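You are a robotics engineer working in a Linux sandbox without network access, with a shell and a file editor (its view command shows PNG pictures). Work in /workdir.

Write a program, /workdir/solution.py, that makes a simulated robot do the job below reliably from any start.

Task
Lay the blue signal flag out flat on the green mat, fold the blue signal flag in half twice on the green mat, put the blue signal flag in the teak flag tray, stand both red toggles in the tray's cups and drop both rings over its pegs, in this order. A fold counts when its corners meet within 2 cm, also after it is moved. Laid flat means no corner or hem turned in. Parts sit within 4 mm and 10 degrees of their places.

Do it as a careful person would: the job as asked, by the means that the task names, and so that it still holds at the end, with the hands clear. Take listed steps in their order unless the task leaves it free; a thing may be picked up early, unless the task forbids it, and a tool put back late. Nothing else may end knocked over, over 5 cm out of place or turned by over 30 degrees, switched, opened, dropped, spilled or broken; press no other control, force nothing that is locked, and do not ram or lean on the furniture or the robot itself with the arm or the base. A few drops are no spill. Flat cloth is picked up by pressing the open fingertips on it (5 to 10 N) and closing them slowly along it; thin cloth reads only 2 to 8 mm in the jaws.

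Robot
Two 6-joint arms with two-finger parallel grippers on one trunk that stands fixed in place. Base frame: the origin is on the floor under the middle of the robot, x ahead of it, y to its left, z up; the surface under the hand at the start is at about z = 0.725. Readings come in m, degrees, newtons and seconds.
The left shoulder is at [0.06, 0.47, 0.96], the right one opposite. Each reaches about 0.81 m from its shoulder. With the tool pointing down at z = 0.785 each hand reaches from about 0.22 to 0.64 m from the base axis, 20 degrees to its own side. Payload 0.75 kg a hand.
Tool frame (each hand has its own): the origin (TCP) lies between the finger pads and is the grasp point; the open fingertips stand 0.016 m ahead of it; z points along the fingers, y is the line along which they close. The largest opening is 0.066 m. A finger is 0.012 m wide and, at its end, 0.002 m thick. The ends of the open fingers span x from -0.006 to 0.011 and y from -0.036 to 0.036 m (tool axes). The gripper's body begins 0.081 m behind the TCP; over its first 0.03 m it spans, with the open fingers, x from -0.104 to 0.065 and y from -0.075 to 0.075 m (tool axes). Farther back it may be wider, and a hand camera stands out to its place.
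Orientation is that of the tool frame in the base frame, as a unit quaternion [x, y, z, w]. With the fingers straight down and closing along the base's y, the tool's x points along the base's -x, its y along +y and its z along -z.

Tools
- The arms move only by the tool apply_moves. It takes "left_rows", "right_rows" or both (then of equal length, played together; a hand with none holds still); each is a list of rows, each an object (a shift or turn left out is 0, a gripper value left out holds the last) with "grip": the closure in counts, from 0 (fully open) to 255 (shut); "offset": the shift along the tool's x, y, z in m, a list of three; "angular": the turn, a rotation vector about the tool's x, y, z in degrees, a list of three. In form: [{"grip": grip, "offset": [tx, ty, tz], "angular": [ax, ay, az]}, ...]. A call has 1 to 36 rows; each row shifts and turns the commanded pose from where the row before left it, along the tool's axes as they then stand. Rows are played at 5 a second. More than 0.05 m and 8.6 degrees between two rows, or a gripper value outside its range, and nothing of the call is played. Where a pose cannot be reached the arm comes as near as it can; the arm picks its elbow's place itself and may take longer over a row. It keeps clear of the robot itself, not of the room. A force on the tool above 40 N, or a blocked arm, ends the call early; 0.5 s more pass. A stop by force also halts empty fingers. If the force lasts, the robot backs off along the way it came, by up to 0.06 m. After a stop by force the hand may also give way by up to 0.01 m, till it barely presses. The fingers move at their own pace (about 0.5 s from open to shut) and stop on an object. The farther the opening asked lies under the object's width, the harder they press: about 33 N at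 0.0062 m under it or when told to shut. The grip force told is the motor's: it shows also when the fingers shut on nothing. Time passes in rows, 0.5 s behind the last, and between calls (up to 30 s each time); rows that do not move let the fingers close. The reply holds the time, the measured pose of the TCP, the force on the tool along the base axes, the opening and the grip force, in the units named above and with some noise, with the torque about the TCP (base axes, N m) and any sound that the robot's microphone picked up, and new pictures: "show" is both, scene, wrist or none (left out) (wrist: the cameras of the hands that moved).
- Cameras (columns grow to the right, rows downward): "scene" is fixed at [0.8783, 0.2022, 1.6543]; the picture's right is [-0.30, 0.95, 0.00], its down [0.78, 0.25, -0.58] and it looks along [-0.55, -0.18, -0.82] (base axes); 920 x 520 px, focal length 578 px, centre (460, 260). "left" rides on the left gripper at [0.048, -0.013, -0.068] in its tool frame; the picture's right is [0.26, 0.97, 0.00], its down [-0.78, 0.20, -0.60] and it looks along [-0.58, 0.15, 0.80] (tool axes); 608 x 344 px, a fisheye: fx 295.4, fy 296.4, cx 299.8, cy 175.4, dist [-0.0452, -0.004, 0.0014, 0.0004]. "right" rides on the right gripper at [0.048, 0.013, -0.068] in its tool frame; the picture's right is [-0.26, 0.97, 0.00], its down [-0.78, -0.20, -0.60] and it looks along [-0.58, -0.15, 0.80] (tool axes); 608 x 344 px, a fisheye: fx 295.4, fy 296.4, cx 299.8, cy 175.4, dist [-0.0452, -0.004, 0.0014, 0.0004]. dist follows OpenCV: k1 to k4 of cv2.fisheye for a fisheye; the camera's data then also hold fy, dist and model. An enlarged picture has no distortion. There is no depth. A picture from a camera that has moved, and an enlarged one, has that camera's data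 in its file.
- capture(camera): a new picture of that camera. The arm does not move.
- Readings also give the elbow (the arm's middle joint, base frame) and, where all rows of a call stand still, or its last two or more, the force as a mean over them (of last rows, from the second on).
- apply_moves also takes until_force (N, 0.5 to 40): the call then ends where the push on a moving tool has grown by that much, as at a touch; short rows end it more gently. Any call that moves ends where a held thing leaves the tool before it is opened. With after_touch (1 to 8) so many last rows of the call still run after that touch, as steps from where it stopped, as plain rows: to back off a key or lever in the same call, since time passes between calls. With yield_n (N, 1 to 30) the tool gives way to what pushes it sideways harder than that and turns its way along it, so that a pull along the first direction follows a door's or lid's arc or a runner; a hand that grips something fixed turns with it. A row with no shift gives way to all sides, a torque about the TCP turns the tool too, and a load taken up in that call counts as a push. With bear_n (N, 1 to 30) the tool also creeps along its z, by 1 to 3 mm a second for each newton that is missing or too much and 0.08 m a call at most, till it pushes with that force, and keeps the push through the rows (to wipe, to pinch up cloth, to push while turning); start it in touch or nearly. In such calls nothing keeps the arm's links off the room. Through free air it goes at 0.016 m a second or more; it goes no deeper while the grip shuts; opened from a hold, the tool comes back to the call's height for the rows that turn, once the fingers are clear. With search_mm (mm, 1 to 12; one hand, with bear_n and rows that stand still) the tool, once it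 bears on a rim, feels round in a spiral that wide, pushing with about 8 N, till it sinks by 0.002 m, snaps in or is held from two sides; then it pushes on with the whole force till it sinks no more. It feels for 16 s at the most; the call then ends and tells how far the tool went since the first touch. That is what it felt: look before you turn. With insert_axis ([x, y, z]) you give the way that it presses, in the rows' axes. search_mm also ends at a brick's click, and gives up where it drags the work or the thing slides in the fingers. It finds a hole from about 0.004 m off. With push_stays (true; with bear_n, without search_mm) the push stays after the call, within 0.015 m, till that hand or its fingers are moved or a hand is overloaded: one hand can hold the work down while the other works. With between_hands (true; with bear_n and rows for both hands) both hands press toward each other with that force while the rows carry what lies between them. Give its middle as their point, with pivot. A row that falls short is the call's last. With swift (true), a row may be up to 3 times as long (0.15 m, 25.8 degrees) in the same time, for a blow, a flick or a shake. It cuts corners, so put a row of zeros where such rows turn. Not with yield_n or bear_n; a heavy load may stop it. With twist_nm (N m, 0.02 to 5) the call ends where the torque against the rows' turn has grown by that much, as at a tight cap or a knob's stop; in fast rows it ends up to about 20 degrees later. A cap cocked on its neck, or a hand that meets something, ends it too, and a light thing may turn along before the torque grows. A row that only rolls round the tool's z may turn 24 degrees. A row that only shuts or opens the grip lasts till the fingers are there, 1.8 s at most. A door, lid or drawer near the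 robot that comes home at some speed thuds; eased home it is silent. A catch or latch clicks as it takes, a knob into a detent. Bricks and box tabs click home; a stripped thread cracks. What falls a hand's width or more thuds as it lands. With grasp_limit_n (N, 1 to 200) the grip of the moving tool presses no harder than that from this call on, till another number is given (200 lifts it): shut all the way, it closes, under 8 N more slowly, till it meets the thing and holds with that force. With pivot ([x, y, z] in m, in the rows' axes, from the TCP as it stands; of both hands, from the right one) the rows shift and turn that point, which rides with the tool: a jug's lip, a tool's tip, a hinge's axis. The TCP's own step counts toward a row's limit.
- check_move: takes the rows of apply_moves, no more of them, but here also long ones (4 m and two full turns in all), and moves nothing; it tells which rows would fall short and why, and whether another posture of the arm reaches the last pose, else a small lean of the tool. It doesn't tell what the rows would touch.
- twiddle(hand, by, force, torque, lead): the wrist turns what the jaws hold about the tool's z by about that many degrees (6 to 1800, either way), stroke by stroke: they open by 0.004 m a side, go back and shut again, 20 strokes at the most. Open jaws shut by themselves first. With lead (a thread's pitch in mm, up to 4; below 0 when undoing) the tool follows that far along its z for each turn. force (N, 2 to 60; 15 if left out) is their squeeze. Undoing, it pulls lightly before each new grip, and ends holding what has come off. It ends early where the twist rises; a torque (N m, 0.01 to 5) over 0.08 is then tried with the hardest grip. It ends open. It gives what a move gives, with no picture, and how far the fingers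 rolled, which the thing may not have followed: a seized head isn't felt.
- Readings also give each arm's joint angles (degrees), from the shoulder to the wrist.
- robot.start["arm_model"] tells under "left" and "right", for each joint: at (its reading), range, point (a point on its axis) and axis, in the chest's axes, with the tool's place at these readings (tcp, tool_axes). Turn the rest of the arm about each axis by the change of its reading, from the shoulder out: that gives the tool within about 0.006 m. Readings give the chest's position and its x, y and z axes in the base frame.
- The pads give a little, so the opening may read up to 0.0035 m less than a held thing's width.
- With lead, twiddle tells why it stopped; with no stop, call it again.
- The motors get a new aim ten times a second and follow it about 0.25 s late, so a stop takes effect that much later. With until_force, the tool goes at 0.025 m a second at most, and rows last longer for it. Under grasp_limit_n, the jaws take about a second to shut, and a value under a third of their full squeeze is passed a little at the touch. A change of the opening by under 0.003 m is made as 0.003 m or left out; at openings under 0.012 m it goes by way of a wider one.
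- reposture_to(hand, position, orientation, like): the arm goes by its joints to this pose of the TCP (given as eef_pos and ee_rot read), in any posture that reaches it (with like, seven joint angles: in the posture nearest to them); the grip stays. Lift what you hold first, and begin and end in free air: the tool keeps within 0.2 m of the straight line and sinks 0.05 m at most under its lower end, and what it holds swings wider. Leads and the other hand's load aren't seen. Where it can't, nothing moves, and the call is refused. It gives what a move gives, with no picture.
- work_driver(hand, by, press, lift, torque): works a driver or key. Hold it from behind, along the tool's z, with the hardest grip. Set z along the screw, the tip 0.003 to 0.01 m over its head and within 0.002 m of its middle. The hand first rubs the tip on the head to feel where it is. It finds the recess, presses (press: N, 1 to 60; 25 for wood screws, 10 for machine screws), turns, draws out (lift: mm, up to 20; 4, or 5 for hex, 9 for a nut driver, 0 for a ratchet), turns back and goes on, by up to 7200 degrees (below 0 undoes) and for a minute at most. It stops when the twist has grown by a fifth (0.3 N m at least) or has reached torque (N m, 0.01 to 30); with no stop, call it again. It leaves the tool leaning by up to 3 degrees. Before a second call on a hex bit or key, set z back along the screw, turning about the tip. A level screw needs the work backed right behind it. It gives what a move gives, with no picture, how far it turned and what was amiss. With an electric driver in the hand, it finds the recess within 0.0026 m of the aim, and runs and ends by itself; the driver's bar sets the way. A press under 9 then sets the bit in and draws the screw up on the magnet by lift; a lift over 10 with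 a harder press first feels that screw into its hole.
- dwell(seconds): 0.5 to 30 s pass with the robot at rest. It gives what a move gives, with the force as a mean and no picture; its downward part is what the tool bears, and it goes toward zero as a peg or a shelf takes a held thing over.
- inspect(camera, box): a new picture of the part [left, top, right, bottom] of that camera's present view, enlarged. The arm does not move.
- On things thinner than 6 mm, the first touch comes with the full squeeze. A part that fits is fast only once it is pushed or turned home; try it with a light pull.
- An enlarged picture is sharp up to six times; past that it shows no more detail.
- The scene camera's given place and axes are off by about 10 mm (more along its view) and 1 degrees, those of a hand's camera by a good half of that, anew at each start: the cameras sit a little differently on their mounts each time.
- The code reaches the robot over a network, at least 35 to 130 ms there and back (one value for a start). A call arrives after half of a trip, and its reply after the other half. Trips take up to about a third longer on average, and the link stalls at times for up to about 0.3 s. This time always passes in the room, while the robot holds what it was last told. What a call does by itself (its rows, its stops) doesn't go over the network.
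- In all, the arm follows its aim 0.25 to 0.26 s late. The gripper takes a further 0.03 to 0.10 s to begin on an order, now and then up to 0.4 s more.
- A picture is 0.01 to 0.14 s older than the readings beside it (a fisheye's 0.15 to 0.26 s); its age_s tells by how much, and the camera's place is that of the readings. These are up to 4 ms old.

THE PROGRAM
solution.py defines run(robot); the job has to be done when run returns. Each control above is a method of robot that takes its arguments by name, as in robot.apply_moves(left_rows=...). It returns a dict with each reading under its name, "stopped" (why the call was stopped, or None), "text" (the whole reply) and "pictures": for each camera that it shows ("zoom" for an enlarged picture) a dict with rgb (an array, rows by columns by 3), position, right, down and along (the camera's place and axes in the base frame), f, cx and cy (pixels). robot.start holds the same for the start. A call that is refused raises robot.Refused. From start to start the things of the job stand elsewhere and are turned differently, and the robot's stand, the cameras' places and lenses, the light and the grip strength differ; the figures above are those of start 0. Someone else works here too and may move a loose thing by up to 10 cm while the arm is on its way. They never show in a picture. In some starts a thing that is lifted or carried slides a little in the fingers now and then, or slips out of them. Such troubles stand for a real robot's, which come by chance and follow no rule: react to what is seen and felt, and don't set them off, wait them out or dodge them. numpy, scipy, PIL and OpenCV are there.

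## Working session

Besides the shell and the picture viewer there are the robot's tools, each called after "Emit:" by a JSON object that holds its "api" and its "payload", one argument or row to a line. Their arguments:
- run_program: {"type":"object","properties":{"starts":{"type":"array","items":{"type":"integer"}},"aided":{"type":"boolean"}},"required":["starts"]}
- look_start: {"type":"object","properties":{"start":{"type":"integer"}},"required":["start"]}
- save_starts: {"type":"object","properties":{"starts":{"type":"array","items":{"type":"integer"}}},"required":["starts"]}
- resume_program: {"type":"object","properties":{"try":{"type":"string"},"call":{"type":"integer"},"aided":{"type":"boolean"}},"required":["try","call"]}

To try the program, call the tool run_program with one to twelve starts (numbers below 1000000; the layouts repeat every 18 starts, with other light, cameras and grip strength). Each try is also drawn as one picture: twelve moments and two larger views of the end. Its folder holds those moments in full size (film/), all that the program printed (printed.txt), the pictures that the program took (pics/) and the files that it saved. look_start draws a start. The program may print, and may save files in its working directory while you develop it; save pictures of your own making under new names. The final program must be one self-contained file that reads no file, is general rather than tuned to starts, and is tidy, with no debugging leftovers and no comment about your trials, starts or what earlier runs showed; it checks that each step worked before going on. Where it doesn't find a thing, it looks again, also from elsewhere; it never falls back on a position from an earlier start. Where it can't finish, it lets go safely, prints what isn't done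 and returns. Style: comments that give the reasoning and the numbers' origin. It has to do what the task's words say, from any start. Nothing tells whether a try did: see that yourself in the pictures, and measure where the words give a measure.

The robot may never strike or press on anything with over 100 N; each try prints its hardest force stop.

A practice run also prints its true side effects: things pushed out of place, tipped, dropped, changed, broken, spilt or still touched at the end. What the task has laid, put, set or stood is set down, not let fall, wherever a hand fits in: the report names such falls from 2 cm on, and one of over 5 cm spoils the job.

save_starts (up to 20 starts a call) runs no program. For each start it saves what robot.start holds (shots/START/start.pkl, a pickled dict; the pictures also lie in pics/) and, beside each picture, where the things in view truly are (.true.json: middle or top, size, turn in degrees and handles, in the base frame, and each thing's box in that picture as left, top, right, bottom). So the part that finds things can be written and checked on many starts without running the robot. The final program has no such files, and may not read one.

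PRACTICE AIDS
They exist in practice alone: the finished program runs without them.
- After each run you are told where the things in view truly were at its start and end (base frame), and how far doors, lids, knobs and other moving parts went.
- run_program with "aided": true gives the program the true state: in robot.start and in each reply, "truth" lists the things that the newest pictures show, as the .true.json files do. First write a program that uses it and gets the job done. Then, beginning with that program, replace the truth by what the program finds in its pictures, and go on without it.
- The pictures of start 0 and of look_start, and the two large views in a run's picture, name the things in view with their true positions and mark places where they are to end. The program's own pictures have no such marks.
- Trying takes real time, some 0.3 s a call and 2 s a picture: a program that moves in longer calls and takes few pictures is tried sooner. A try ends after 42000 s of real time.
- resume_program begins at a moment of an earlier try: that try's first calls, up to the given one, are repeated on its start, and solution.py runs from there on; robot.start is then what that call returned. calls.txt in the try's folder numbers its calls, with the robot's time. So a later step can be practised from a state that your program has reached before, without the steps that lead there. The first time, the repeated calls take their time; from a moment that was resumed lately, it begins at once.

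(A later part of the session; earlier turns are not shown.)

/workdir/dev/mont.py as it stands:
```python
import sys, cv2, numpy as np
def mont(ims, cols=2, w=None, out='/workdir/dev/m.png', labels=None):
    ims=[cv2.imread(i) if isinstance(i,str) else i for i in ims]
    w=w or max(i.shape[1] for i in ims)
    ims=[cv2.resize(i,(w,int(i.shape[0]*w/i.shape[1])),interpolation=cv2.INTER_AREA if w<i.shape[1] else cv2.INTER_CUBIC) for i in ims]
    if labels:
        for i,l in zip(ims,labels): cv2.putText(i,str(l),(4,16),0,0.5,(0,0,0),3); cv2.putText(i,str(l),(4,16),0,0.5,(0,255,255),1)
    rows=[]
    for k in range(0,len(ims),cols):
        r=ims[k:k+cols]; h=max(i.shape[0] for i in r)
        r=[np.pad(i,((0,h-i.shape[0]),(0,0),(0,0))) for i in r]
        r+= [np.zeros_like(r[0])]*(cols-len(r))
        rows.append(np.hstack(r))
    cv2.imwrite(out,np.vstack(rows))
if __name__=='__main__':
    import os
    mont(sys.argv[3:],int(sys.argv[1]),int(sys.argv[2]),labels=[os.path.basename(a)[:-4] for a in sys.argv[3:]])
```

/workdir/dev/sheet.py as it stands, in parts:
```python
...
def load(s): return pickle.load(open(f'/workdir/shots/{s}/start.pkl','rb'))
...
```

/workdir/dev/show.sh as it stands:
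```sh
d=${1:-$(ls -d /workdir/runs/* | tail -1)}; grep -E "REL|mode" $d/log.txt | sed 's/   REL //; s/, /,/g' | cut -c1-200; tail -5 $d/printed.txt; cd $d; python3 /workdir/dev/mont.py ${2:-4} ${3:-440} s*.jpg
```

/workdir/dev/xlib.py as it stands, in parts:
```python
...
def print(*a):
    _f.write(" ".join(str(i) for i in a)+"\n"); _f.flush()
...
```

View /workdir/dev/layouts.png

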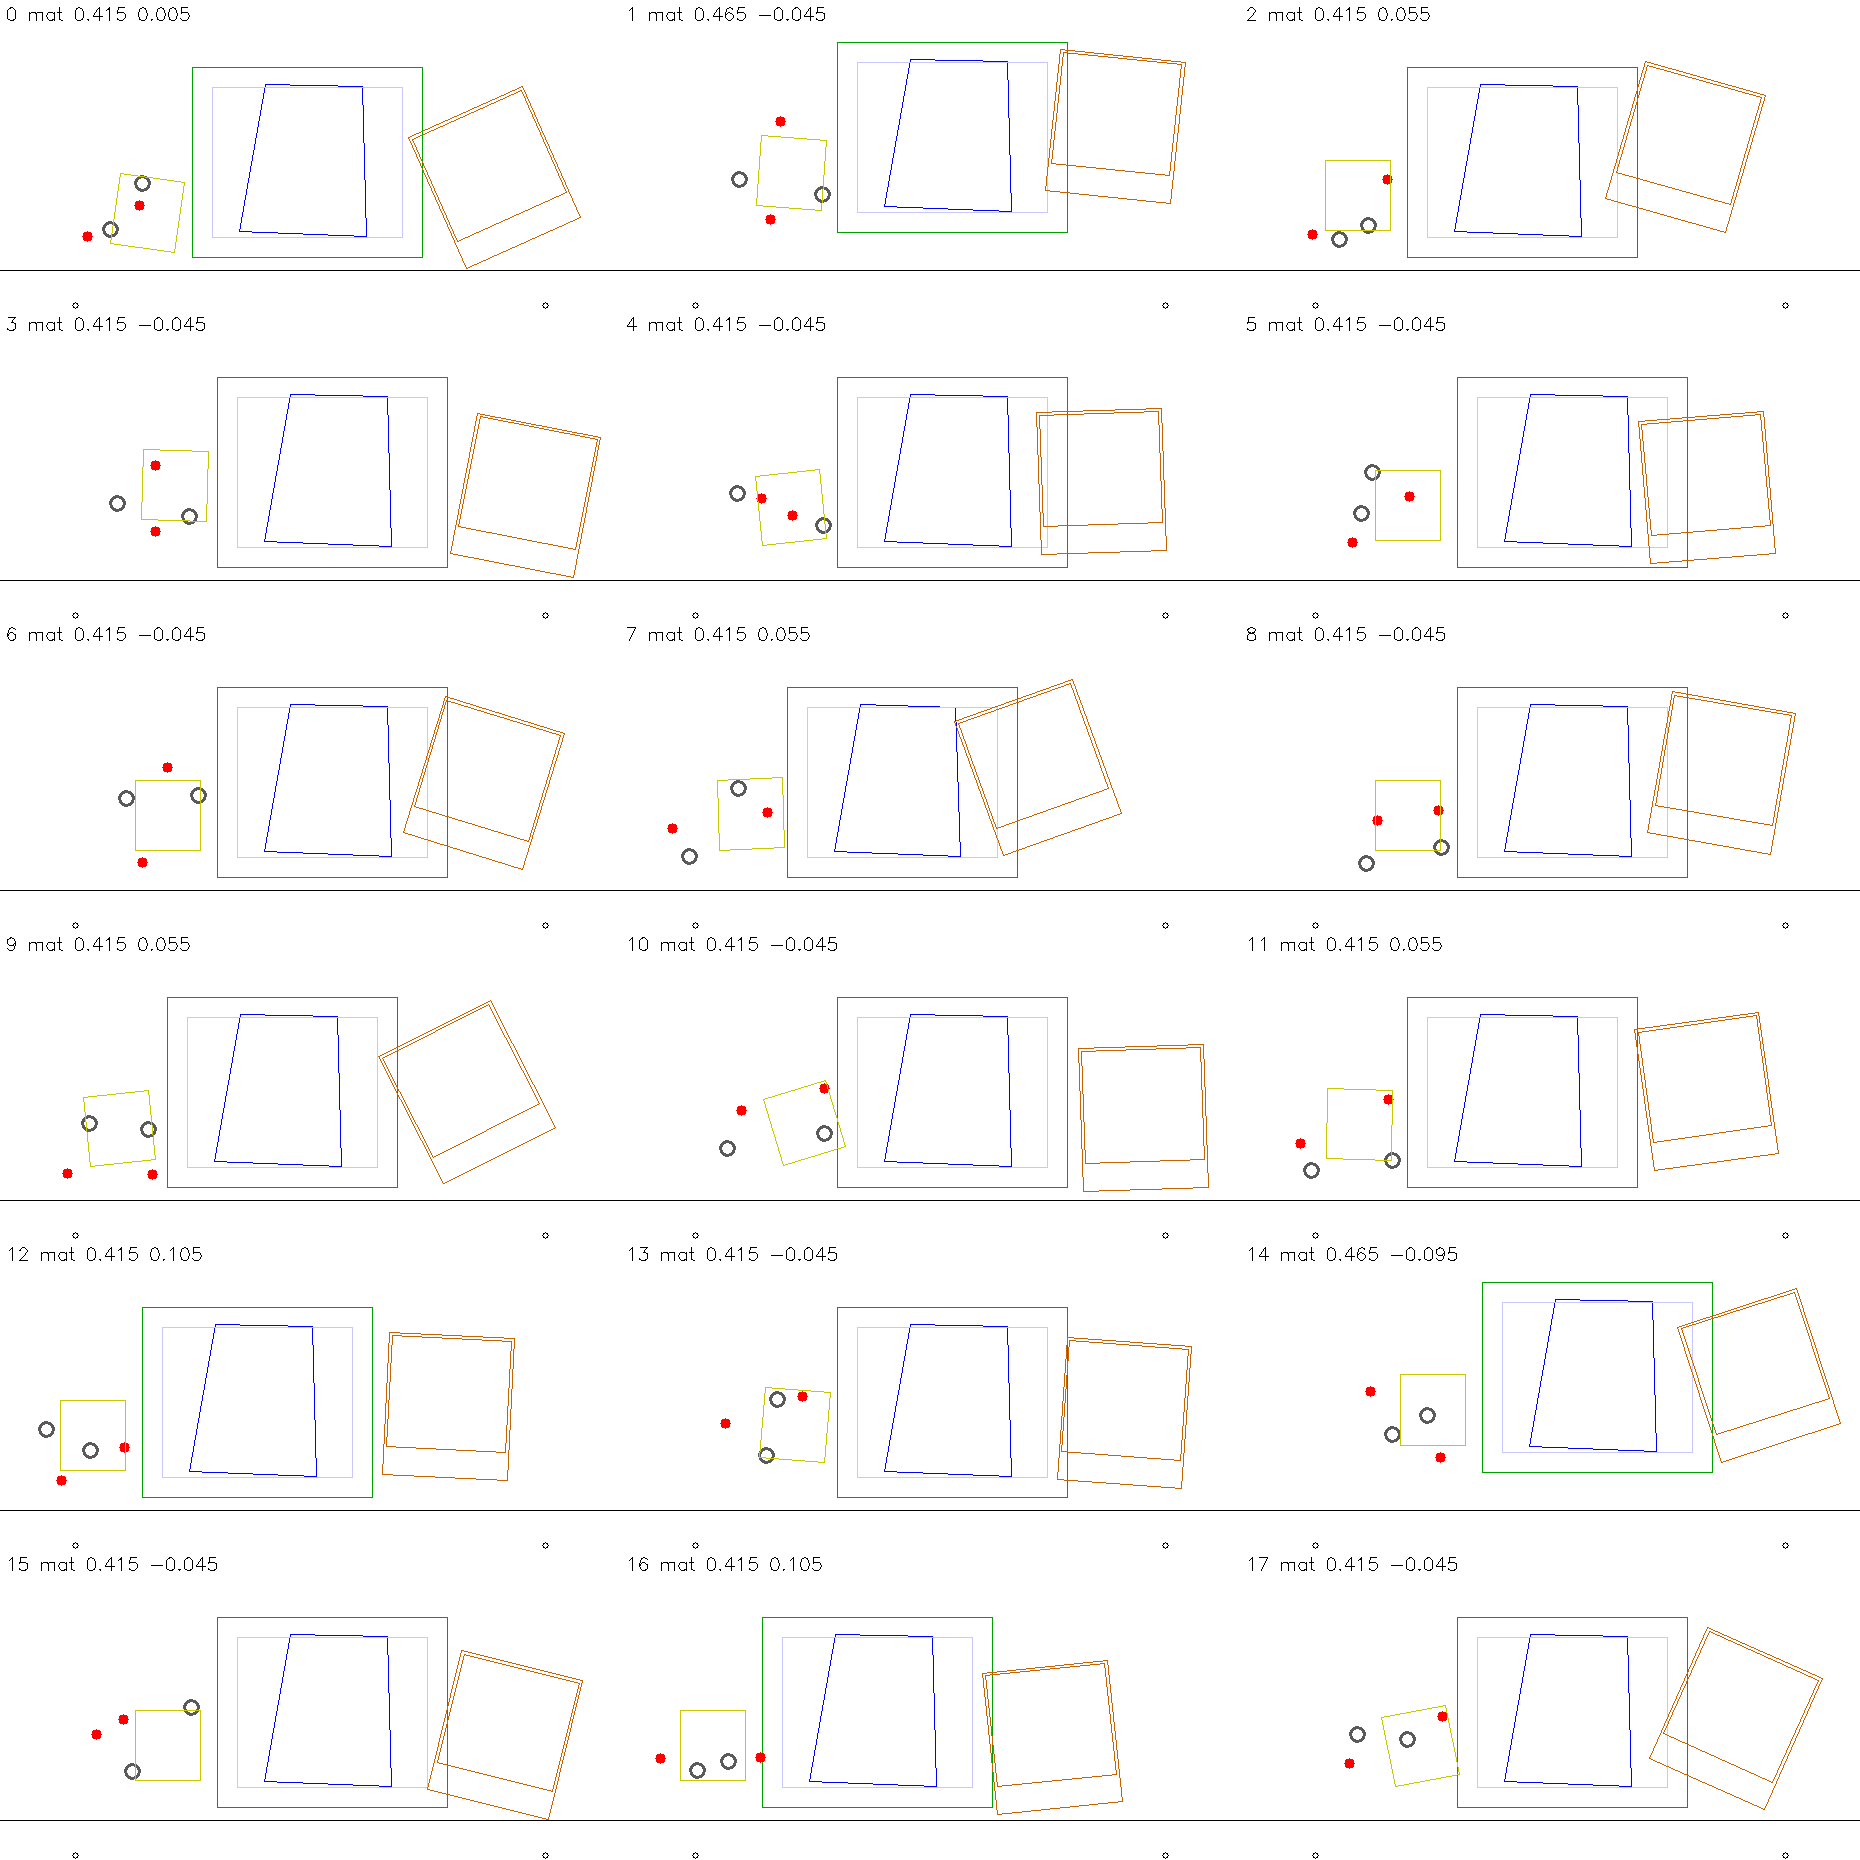

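View /workdir/dev/sheet0.png

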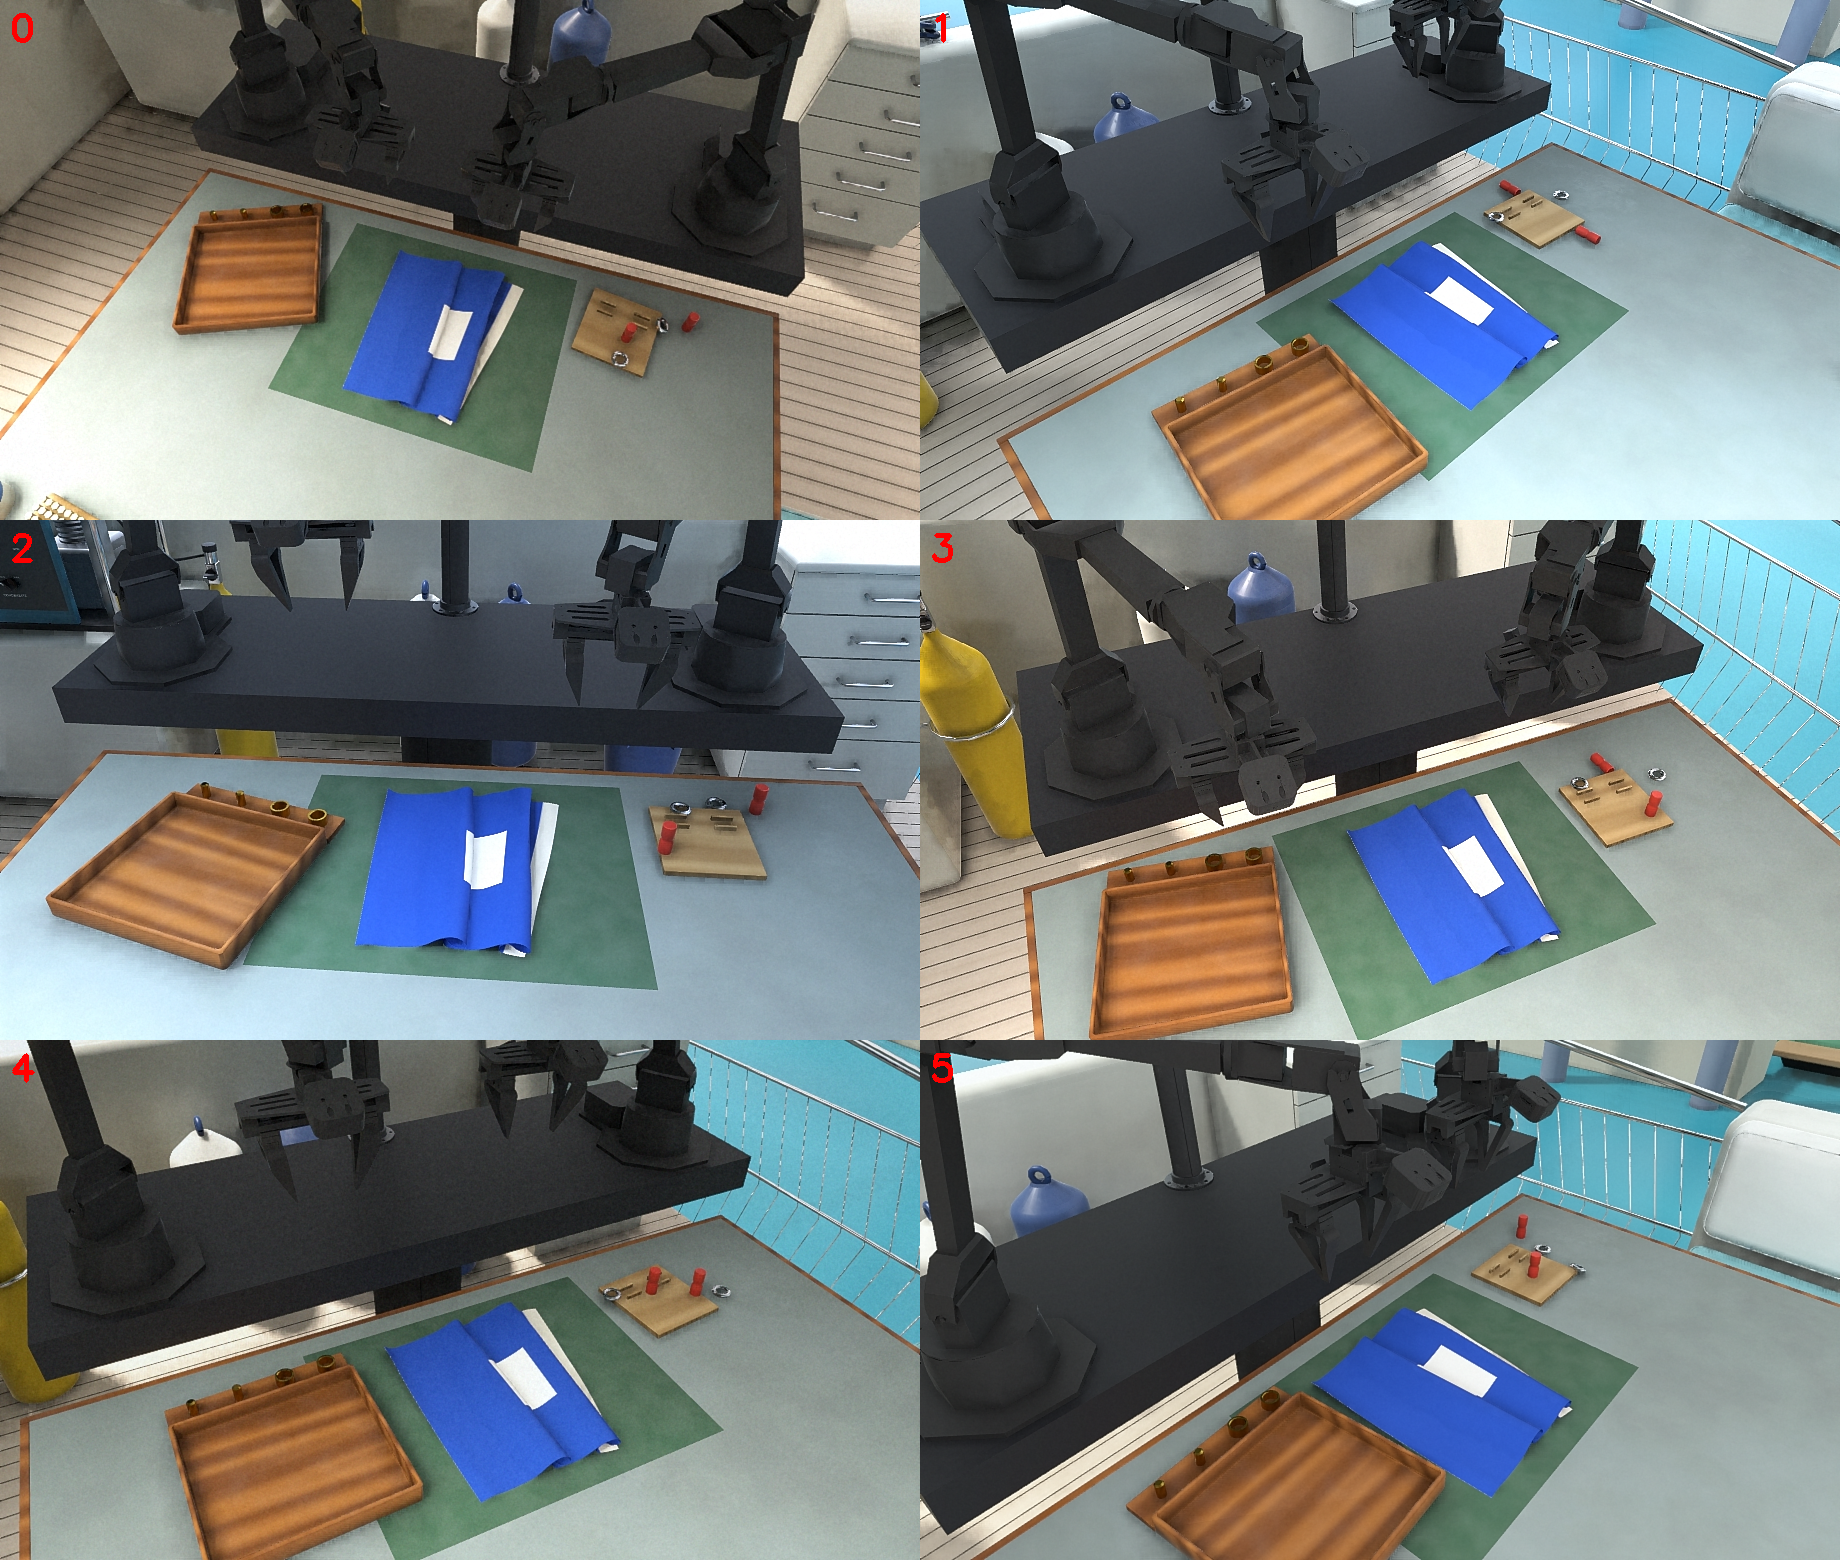

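```bash
cd /workdir && for s in 108 126 198; do echo == $s; grep -E "REL|mode|GAPS" runs/021_start$s/log.txt | sed 's/   REL //; s/, /,/g' | cut -c1-190 | head -18; done; ls runs/021_start126/*.jpg; python3 dev/mont.py 3 608 runs/021_start126/s0[1-9]*.jpg
```

```text
== 108
mode (28,15,0,12,12) (28,35,1,22,12,0.8,20)
   GAPS drag t 10.2 [[0.258,0.195,0.725],[0.261,-0.18,0.735],[0.56,-0.178,0.725],[0.557,0.192,0.738]] open 1.0 top 0.738 | 03 [299.  -3.  13.] 12 [299.   2. -10.] 01 [   3. -375.   10.] max 
   GAPS FLAT t 12.6 [[0.258,0.195,0.725],[0.26,-0.179,0.735],[0.56,-0.179,0.725],[0.558,0.193,0.737]] open 1.0 top 0.737 | 03 [300.  -2.  12.] 12 [300.   0. -10.] 01 [   2. -374.   10.] max 
1shut    t25 l[554,178,0]w1.3 r[556,-162,-1]w1.8 C [286,197,0] [289,-176,10] [554,-177,0] [555,195,6] d03 269 d12 265 MAX 460 open 0.97 top 0.739 
1up      t27 l[539,178,32]w1.1 r[540,-161,32]w1.8 C [280,196,0] [282,-177,10] [539,-175,33] [541,195,38] d03 264 d12 258 MAX 454 open 0.93 top 0.771 
1at66    t31 l[330,180,56]w1.1 r[331,-161,57]w1.8 C [276,196,0] [283,-175,10] [330,-175,56] [328,199,61] d03 80 d12 66 MAX 380 open 0.5 top 0.794 
1laid    t33 l[300,183,13]w1.1 r[305,-160,12]w1.8 C [274,200,0] [285,-177,8] [304,-174,12] [299,203,19] d03 32 d12 20 MAX 380 open 0.48 top 0.75 
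1open    t34 l[304,182,12]w12.1 r[313,-160,13]w11.7 C [274,200,0] [285,-177,9] [315,-167,16] [293,199,9] d03 21 d12 32 MAX 377 open 0.48 top 0.751 
1free    t36 l[269,183,50]w12.1 r[276,-160,49]w11.7 C [278,203,0] [273,-176,5] [282,-170,11] [297,202,9] d03 21 d12 12 MAX 379 open 0.48 top 0.741 
m1down   t44 l[300,190,0]w36.1 r[292,-157,0]w29.9 C [278,203,0] [274,-174,0] [287,-169,1] [297,202,8] d03 21 d12 14 MAX 377 open 0.48 top 0.741 
m1shut   t48 l[298,191,0]w19.8 r[292,-156,0]w23.1 C [284,203,0] [278,-174,0] [290,-168,1] [292,204,6] d03 10 d12 13 MAX 378 open 0.47 top 0.741 
m1done   t51 l[297,191,34]w19.8 r[291,-158,30]w22.9 C [280,199,0] [276,-176,2] [283,-171,9] [290,202,5] d03 12 d12 11 MAX 378 open 0.48 top 0.741 
m1down   t56 l[299,187,0]w29.7 C [280,199,0] [276,-176,2] [283,-171,9] [291,201,1] d03 11 d12 11 MAX 377 open 0.48 top 0.741 
m1shut   t58 l[296,185,0]w23.1 C [280,197,0] [278,-175,1] [284,-171,9] [291,200,1] d03 11 d12 11 MAX 375 open 0.46 top 0.741 
m1done   t60 l[295,186,33]w23.3 C [279,197,0] [278,-175,2] [284,-171,9] [288,201,4] d03 11 d12 10 MAX 376 open 0.46 top 0.741 
FOLD1    t60 l[295,186,33]w23.3 r[292,-157,32]w22.9 C [279,197,0] [278,-175,2] [284,-171,9] [288,201,4] d03 11 d12 10 MAX 376 open 0.46 top 0.741 
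2shut    t76 r[317,-161,2]w1.8 C [274,173,0] [292,-177,17] [290,-161,24] [286,177,5] d03 14 d12 18 MAX 354 open 0.44 top 0.752 
2up      t77 r[317,-150,47]w1.8 C [273,169,0] [292,-166,62] [289,-138,64] [284,173,4] d03 12 d12 28 MAX 344 open 0.43 top 0.795 
== 126
mode (28,15,1,20,12) (28,45,0,22,25,0.8,0)
   GAPS drag t 10.1 [[0.268,0.198,0.725],[0.264,-0.179,0.734],[0.561,-0.179,0.725],[0.557,0.193,0.742]] open 1.0 top 0.742 | 03 [289.  -5.  17.] 12 [297.   0.  -9.] 01 [  -4. -377.    9.] ma
   GAPS FLAT t 12.6 [[0.268,0.194,0.725],[0.262,-0.177,0.737],[0.555,-0.179,0.725],[0.555,0.188,0.737]] open 0.97 top 0.742 | 03 [287.  -6.  12.] 12 [293.  -2. -12.] 01 [  -6. -371.   12.] m
1shut    t24 l[548,175,1]w1.6 r[549,-162,-1]w1.6 C [294,197,0] [287,-177,11] [546,-179,4] [549,180,16] d03 256 d12 259 MAX 453 open 0.92 top 0.741 
1up      t26 l[536,176,32]w1.6 r[533,-161,32]w1.6 C [285,197,0] [278,-173,10] [532,-178,36] [537,182,47] d03 257 d12 255 MAX 450 open 0.88 top 0.772 
1at66    t30 l[333,180,59]w1.6 r[330,-157,57]w1.6 C [283,199,0] [280,-173,11] [326,-173,59] [328,186,73] d03 87 d12 66 MAX 379 open 0.49 top 0.798 
1laid    t33 l[307,184,20]w1.6 r[305,-156,20]w1.6 C [282,201,0] [280,-176,11] [302,-172,23] [306,191,34] d03 43 d12 25 MAX 377 open 0.48 top 0.759 
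1open    t34 l[312,185,20]w11.6 r[310,-159,20]w11.6 C [282,201,0] [280,-178,5] [292,-170,3] [312,189,24] d03 40 d12 15 MAX 379 open 0.47 top 0.749 
1free    t36 l[276,187,52]w11.6 r[275,-159,52]w11.6 C [282,201,0] [280,-178,5] [292,-170,3] [289,191,6] d03 14 d12 15 MAX 379 open 0.47 top 0.741 
m1down   t43 r[298,-157,1]w29.2 C [282,201,0] [280,-178,0] [292,-170,1] [289,191,6] d03 14 d12 14 MAX 379 open 0.47 top 0.741 
m1shut   t45 r[297,-158,0]w20.4 C [282,198,0] [283,-179,0] [288,-171,1] [290,189,6] d03 13 d12 9 MAX 377 open 0.46 top 0.741 
m1done   t48 r[295,-159,32]w20.8 C [282,198,0] [281,-178,1] [286,-172,2] [290,189,6] d03 13 d12 8 MAX 376 open 0.46 top 0.741 
m1down   t58 l[300,179,1]w30.0 C [284,197,0] [281,-179,2] [285,-173,2] [293,188,7] d03 15 d12 7 MAX 376 open 0.46 top 0.741 
m1shut   t60 l[300,179,1]w24.0 C [286,197,0] [281,-177,2] [286,-172,2] [292,188,9] d03 14 d12 7 MAX 374 open 0.46 top 0.742 
m1done   t62 l[298,181,31]w24.8 C [286,198,0] [280,-176,2] [285,-170,2] [289,191,7] d03 10 d12 8 MAX 374 open 0.45 top 0.741 
FOLD1    t62 l[298,181,31]w24.8 r[296,-157,36]w20.8 C [286,198,0] [280,-176,2] [285,-170,2] [289,191,7] d03 10 d12 8 MAX 374 open 0.45 top 0.741 
2shut    t82 r[330,-162,1]w4.0 C [284,177,0] [297,-182,23] [301,-176,26] [287,170,7] d03 10 d12 8 MAX 360 open 0.42 top 0.759 
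2up      t83 r[329,-153,46]w1.6 C [286,173,0] [287,-170,58] [296,-153,73] [288,166,7] d03 10 d12 24 MAX 348 open 0.41 top 0.801 
== 198
mode (28,25,1,15,12) (28,10,0,12,12,1.2,0)
   GAPS drag t 10.5 [[0.261,0.193,0.725],[0.263,-0.182,0.737],[0.562,-0.18,0.725],[0.56,0.188,0.739]] open 1.0 top 0.739 | 03 [299.  -5.  14.] 12 [299.   2. -12.] 01 [   2. -375.   12.] max 
   GAPS FLAT t 13.0 [[0.261,0.194,0.725],[0.261,-0.18,0.737],[0.56,-0.185,0.725],[0.56,0.189,0.736]] open 1.0 top 0.738 | 03 [299.  -5.  11.] 12 [299.  -5. -12.] 01 [   0. -374.   12.] max 4
1shut    t27 l[555,166,0]w0.0 r[555,-155,-1]w1.6 C [284,199,0] [284,-175,13] [555,-174,15] [567,186,7] d03 283 d12 271 MAX 461 open 0.97 top 0.74 
1up      t29 l[544,166,33]w0.0 r[543,-156,30]w1.6 C [284,198,0] [276,-177,11] [542,-172,47] [562,185,6] d03 278 d12 268 MAX 461 open 0.95 top 0.772 stopped in row 3 (left hand): the held t
1shut    t47 l[547,168,0]w1.6 r[550,-160,-1]w1.6 C [306,194,0] [306,-180,11] [549,-173,17] [547,183,13] d03 242 d12 243 MAX 440 open 0.85 top 0.742 
1up      t48 l[538,160,43]w1.6 r[539,-151,41]w1.6 C [305,194,0] [304,-181,10] [538,-162,60] [539,175,55] d03 241 d12 240 MAX 430 open 0.83 top 0.785 
1at66    t52 l[357,172,58]w1.3 r[359,-157,57]w1.6 C [300,194,0] [309,-177,13] [350,-167,72] [353,185,70] d03 88 d12 73 MAX 371 open 0.46 top 0.797 
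1laid    t54 l[326,168,15]w1.3 r[332,-152,15]w1.6 C [302,196,0] [309,-179,10] [324,-162,30] [321,181,28] d03 37 d12 30 MAX 375 open 0.47 top 0.755 
1open    t56 l[330,169,16]w12.3 r[336,-154,15]w11.7 C [302,197,0] [309,-181,4] [321,-175,2] [317,189,4] d03 17 d12 14 MAX 378 open 0.47 top 0.739 
1free    t58 l[290,170,50]w12.3 r[299,-156,52]w11.7 C [302,197,0] [309,-181,4] [321,-175,2] [317,189,4] d03 17 d12 14 MAX 378 open 0.47 top 0.739 
m1down   t67 l[321,178,0]w32.1 r[327,-163,-1]w29.6 C [304,195,0] [312,-178,2] [323,-171,3] [322,188,9] d03 21 d12 13 MAX 373 open 0.46 top 0.737 
m1shut   t70 l[322,179,0]w20.1 r[327,-164,0]w19.8 C [310,196,0] [317,-176,3] [319,-172,3] [318,189,11] d03 15 d12 4 MAX 372 open 0.46 top 0.736 
m1done   t73 l[320,180,30]w19.5 r[323,-166,30]w19.2 C [306,194,0] [311,-178,2] [313,-176,3] [311,188,8] d03 11 d12 3 MAX 372 open 0.45 top 0.735 
FOLD1    t73 l[320,180,30]w19.5 r[323,-166,30]w19.2 C [306,194,0] [311,-178,2] [313,-176,3] [311,188,8] d03 11 d12 3 MAX 372 open 0.45 top 0.735 
2shut    t93 r[322,-171,1]w1.6 C [297,172,0] [319,-174,1] [318,-170,7] [303,168,10] d03 12 d12 7 MAX 347 open 0.45 top 0.743 
2up      t95 r[321,-158,46]w1.5 C [296,168,0] [312,-182,4] [318,-157,52] [302,164,10] d03 12 d12 54 MAX 350 open 0.44 top 0.779 
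runs/021_start126/s01_1shutr.jpg
runs/021_start126/s02_1at66r.jpg
runs/021_start126/s03_1laidr.jpg
runs/021_start126/s04_1seel.jpg
runs/021_start126/s05_1seer.jpg
runs/021_start126/s06_1see.jpg
runs/021_start126/s07_m1r.jpg
runs/021_start126/s08_m1l.jpg
runs/021_start126/s09_2abover.jpg
runs/021_start126/s10_2shutr.jpg
runs/021_start126/s11_2at70r.jpg
runs/021_start126/s12_2laidr.jpg
runs/021_start126/s13_2seer.jpg
runs/021_start126/s14_2see.jpg
runs/021_start126/s15_m2r.jpg
```

View /workdir/dev/m.png

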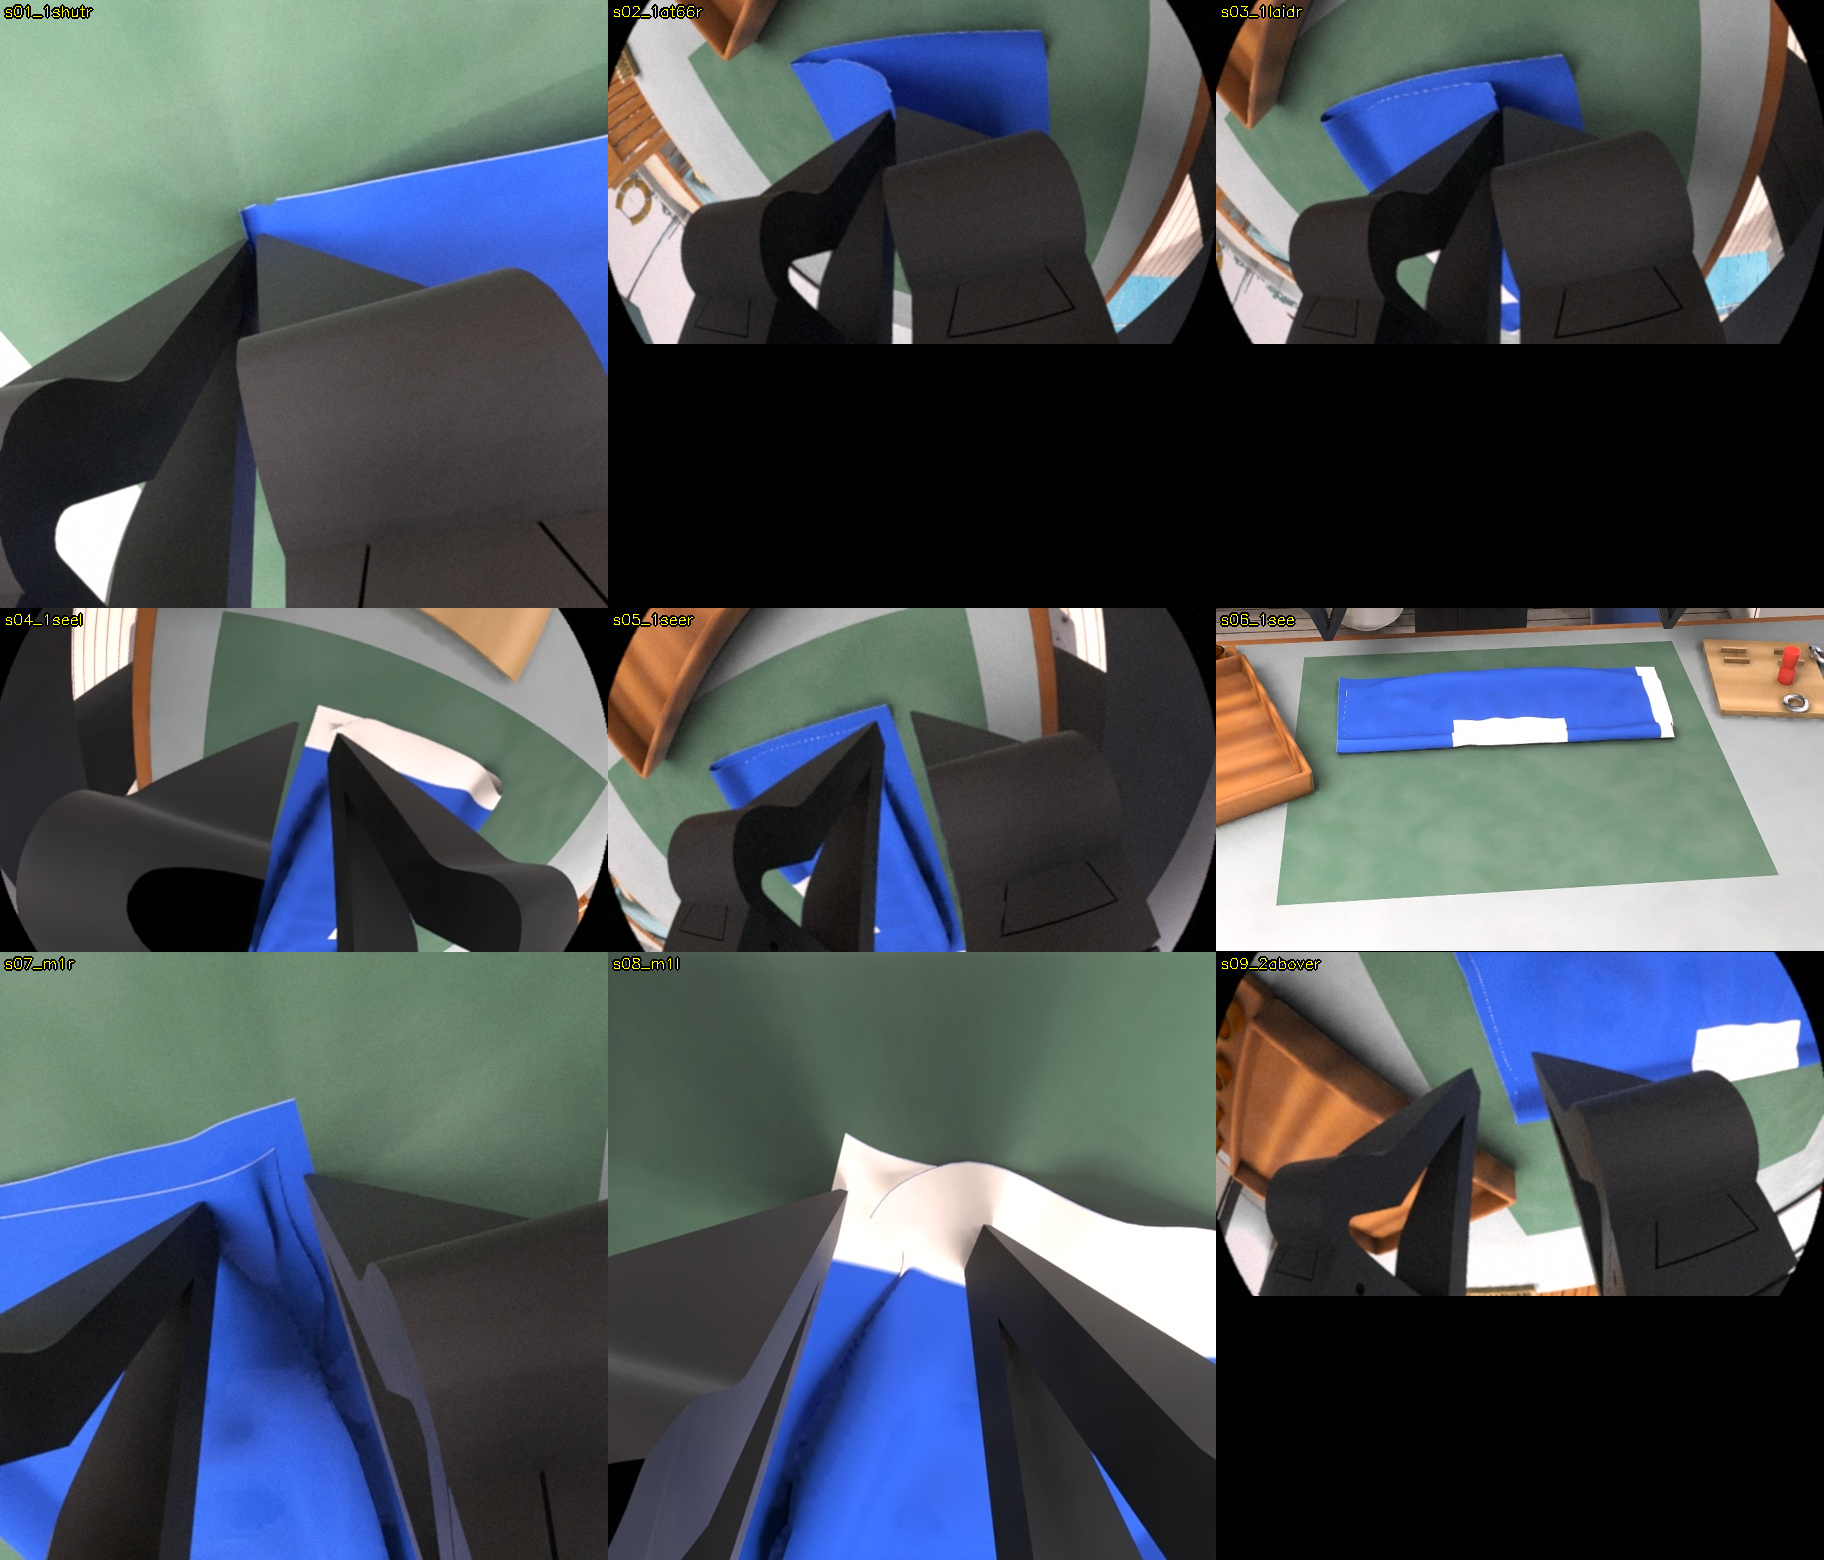

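```bash
cd /workdir && cat dev/carve.py; cat dev/mont.py; python3 - <<'E'
import pickle,numpy as np,cv2
out,parts=pickle.load(open('runs/008_start0/hand.pkl','rb'))
print(len(parts))
for i,(t,d) in enumerate(parts):
    print(i,t,d['rgb'].shape,d['pose'][:3,3].round(3)); cv2.imwrite(f'/tmp/p{i:02d}_{t}.jpg',np.clip(d['rgb'],0,255).astype(np.uint8)[...,::-1])
E
python3 dev/mont.py 4 470 /tmp/p??_*.jpg
```

```text
import pickle,sys,numpy as np,cv2
sys.path.insert(0,'/workdir/dev'); from sol import *
def mk(d):
    v=View.__new__(View); v.rgb=d['rgb'].astype(np.float32); v.focal=d['focal']; v.centre=d['centre']; v.dist=d['dist']; v.pose=d['pose']; v.eye=v.pose[:3,3]; return v
if __name__=='__main__':
    g=np.stack(np.meshgrid(np.arange(-.14,.09,.002),np.arange(-.1,.1,.002),np.arange(-.24,.03,.002),indexing='ij'),-1)
    bad=np.zeros(g.shape[:3],int)
    for s in (0,108,18):
        out,parts=pickle.load(open(f'/workdir/runs/008_start{s}/hand.pkl','rb'))
        for d,T in out:
            v=mk(d); rgb=smooth(v.rgb); mx=rgb.max(2); mn=rgb.min(2)
            fg=(mx<110)&(mx-mn<0.22*mx+6)
            fg=grown(closed(fg,2),1)
            p=v.pixels(apply(T,g)); ins=v.shows(apply(T,g))
            p=np.clip(p.round().astype(int),0,np.array(fg.shape[::-1])-1)
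            bad+=ins&~fg[p[...,1],p[...,0]]
    H=bad<=1
    np.save('/workdir/dev/hull.npy',g[H])
    ims=[]
    for ax,(a,b) in ((1,(0,2)),(0,(1,2)),(2,(0,1))):
        im=np.clip(H.sum(ax)*8+H.any(ax)*60,0,255).astype(np.uint8).T
        im=cv2.cvtColor(cv2.resize(im,None,fx=5,fy=5,interpolation=0),cv2.COLOR_GRAY2BGR)
        o=g[0,0,0]
        for t in np.arange(-.24,.1,.02):
            u=int((t-o[a])/.002*5); w=int((t-o[b])/.002*5)
            cv2.line(im,(u,0),(u,2000),(0,90,0)); cv2.line(im,(0,w),(2000,w),(0,90,0))
            cv2.putText(im,str(round(t*1000)),(u,10),0,.35,(0,255,255)); cv2.putText(im,str(round(t*1000)),(0,w),0,.35,(0,255,255))
        ims.append(np.pad(im,((0,680-im.shape[0]),(0,0),(0,0))))
    cv2.imwrite('/workdir/dev/m.png',np.hstack(ims))
import sys, cv2, numpy as np
def mont(ims, cols=2, w=None, out='/workdir/dev/m.png', labels=None):
    ims=[cv2.imread(i) if isinstance(i,str) else i for i in ims]
    w=w or max(i.shape[1] for i in ims)
    ims=[cv2.resize(i,(w,int(i.shape[0]*w/i.shape[1])),interpolation=cv2.INTER_AREA if w<i.shape[1] else cv2.INTER_CUBIC) for i in ims]
    if labels:
        for i,l in zip(ims,labels): cv2.putText(i,str(l),(4,16),0,0.5,(0,0,0),3); cv2.putText(i,str(l),(4,16),0,0.5,(0,255,255),1)
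    rows=[]
    for k in range(0,len(ims),cols):
        r=ims[k:k+cols]; h=max(i.shape[0] for i in r)
        r=[np.pad(i,((0,h-i.shape[0]),(0,0),(0,0))) for i in r]
        r+= [np.zeros_like(r[0])]*(cols-len(r))
        rows.append(np.hstack(r))
    cv2.imwrite(out,np.vstack(rows))
if __name__=='__main__':
    import os
    mont(sys.argv[3:],int(sys.argv[1]),int(sys.argv[2]),labels=[os.path.basename(a)[:-4] for a in sys.argv[3:]])
18
0 R (344, 608, 3) [ 0.184 -0.352  0.922]
1 Rz (608, 608, 3) [ 0.184 -0.352  0.922]
2 L (344, 608, 3) [0.208 0.46  0.919]
3 Lz (608, 608, 3) [0.208 0.46  0.919]
4 R (344, 608, 3) [ 0.235 -0.456  0.921]
5 Rz (608, 608, 3) [ 0.235 -0.456  0.921]
6 L (344, 608, 3) [0.266 0.355 0.93 ]
7 Lz (608, 608, 3) [0.266 0.355 0.93 ]
8 R (344, 608, 3) [ 0.225 -0.429  0.981]
9 Rz (608, 608, 3) [ 0.225 -0.429  0.981]
10 L (344, 608, 3) [0.224 0.41  0.907]
11 Lz (608, 608, 3) [0.224 0.41  0.907]
12 R (344, 608, 3) [ 0.193 -0.42   0.871]
13 L (344, 608, 3) [0.31  0.352 0.91 ]
14 Lz (608, 608, 3) [0.31  0.352 0.91 ]
15 R (344, 608, 3) [ 0.267 -0.383  0.882]
16 L (344, 608, 3) [0.206 0.458 0.92 ]
17 Lz (608, 608, 3) [0.206 0.458 0.92 ]
```

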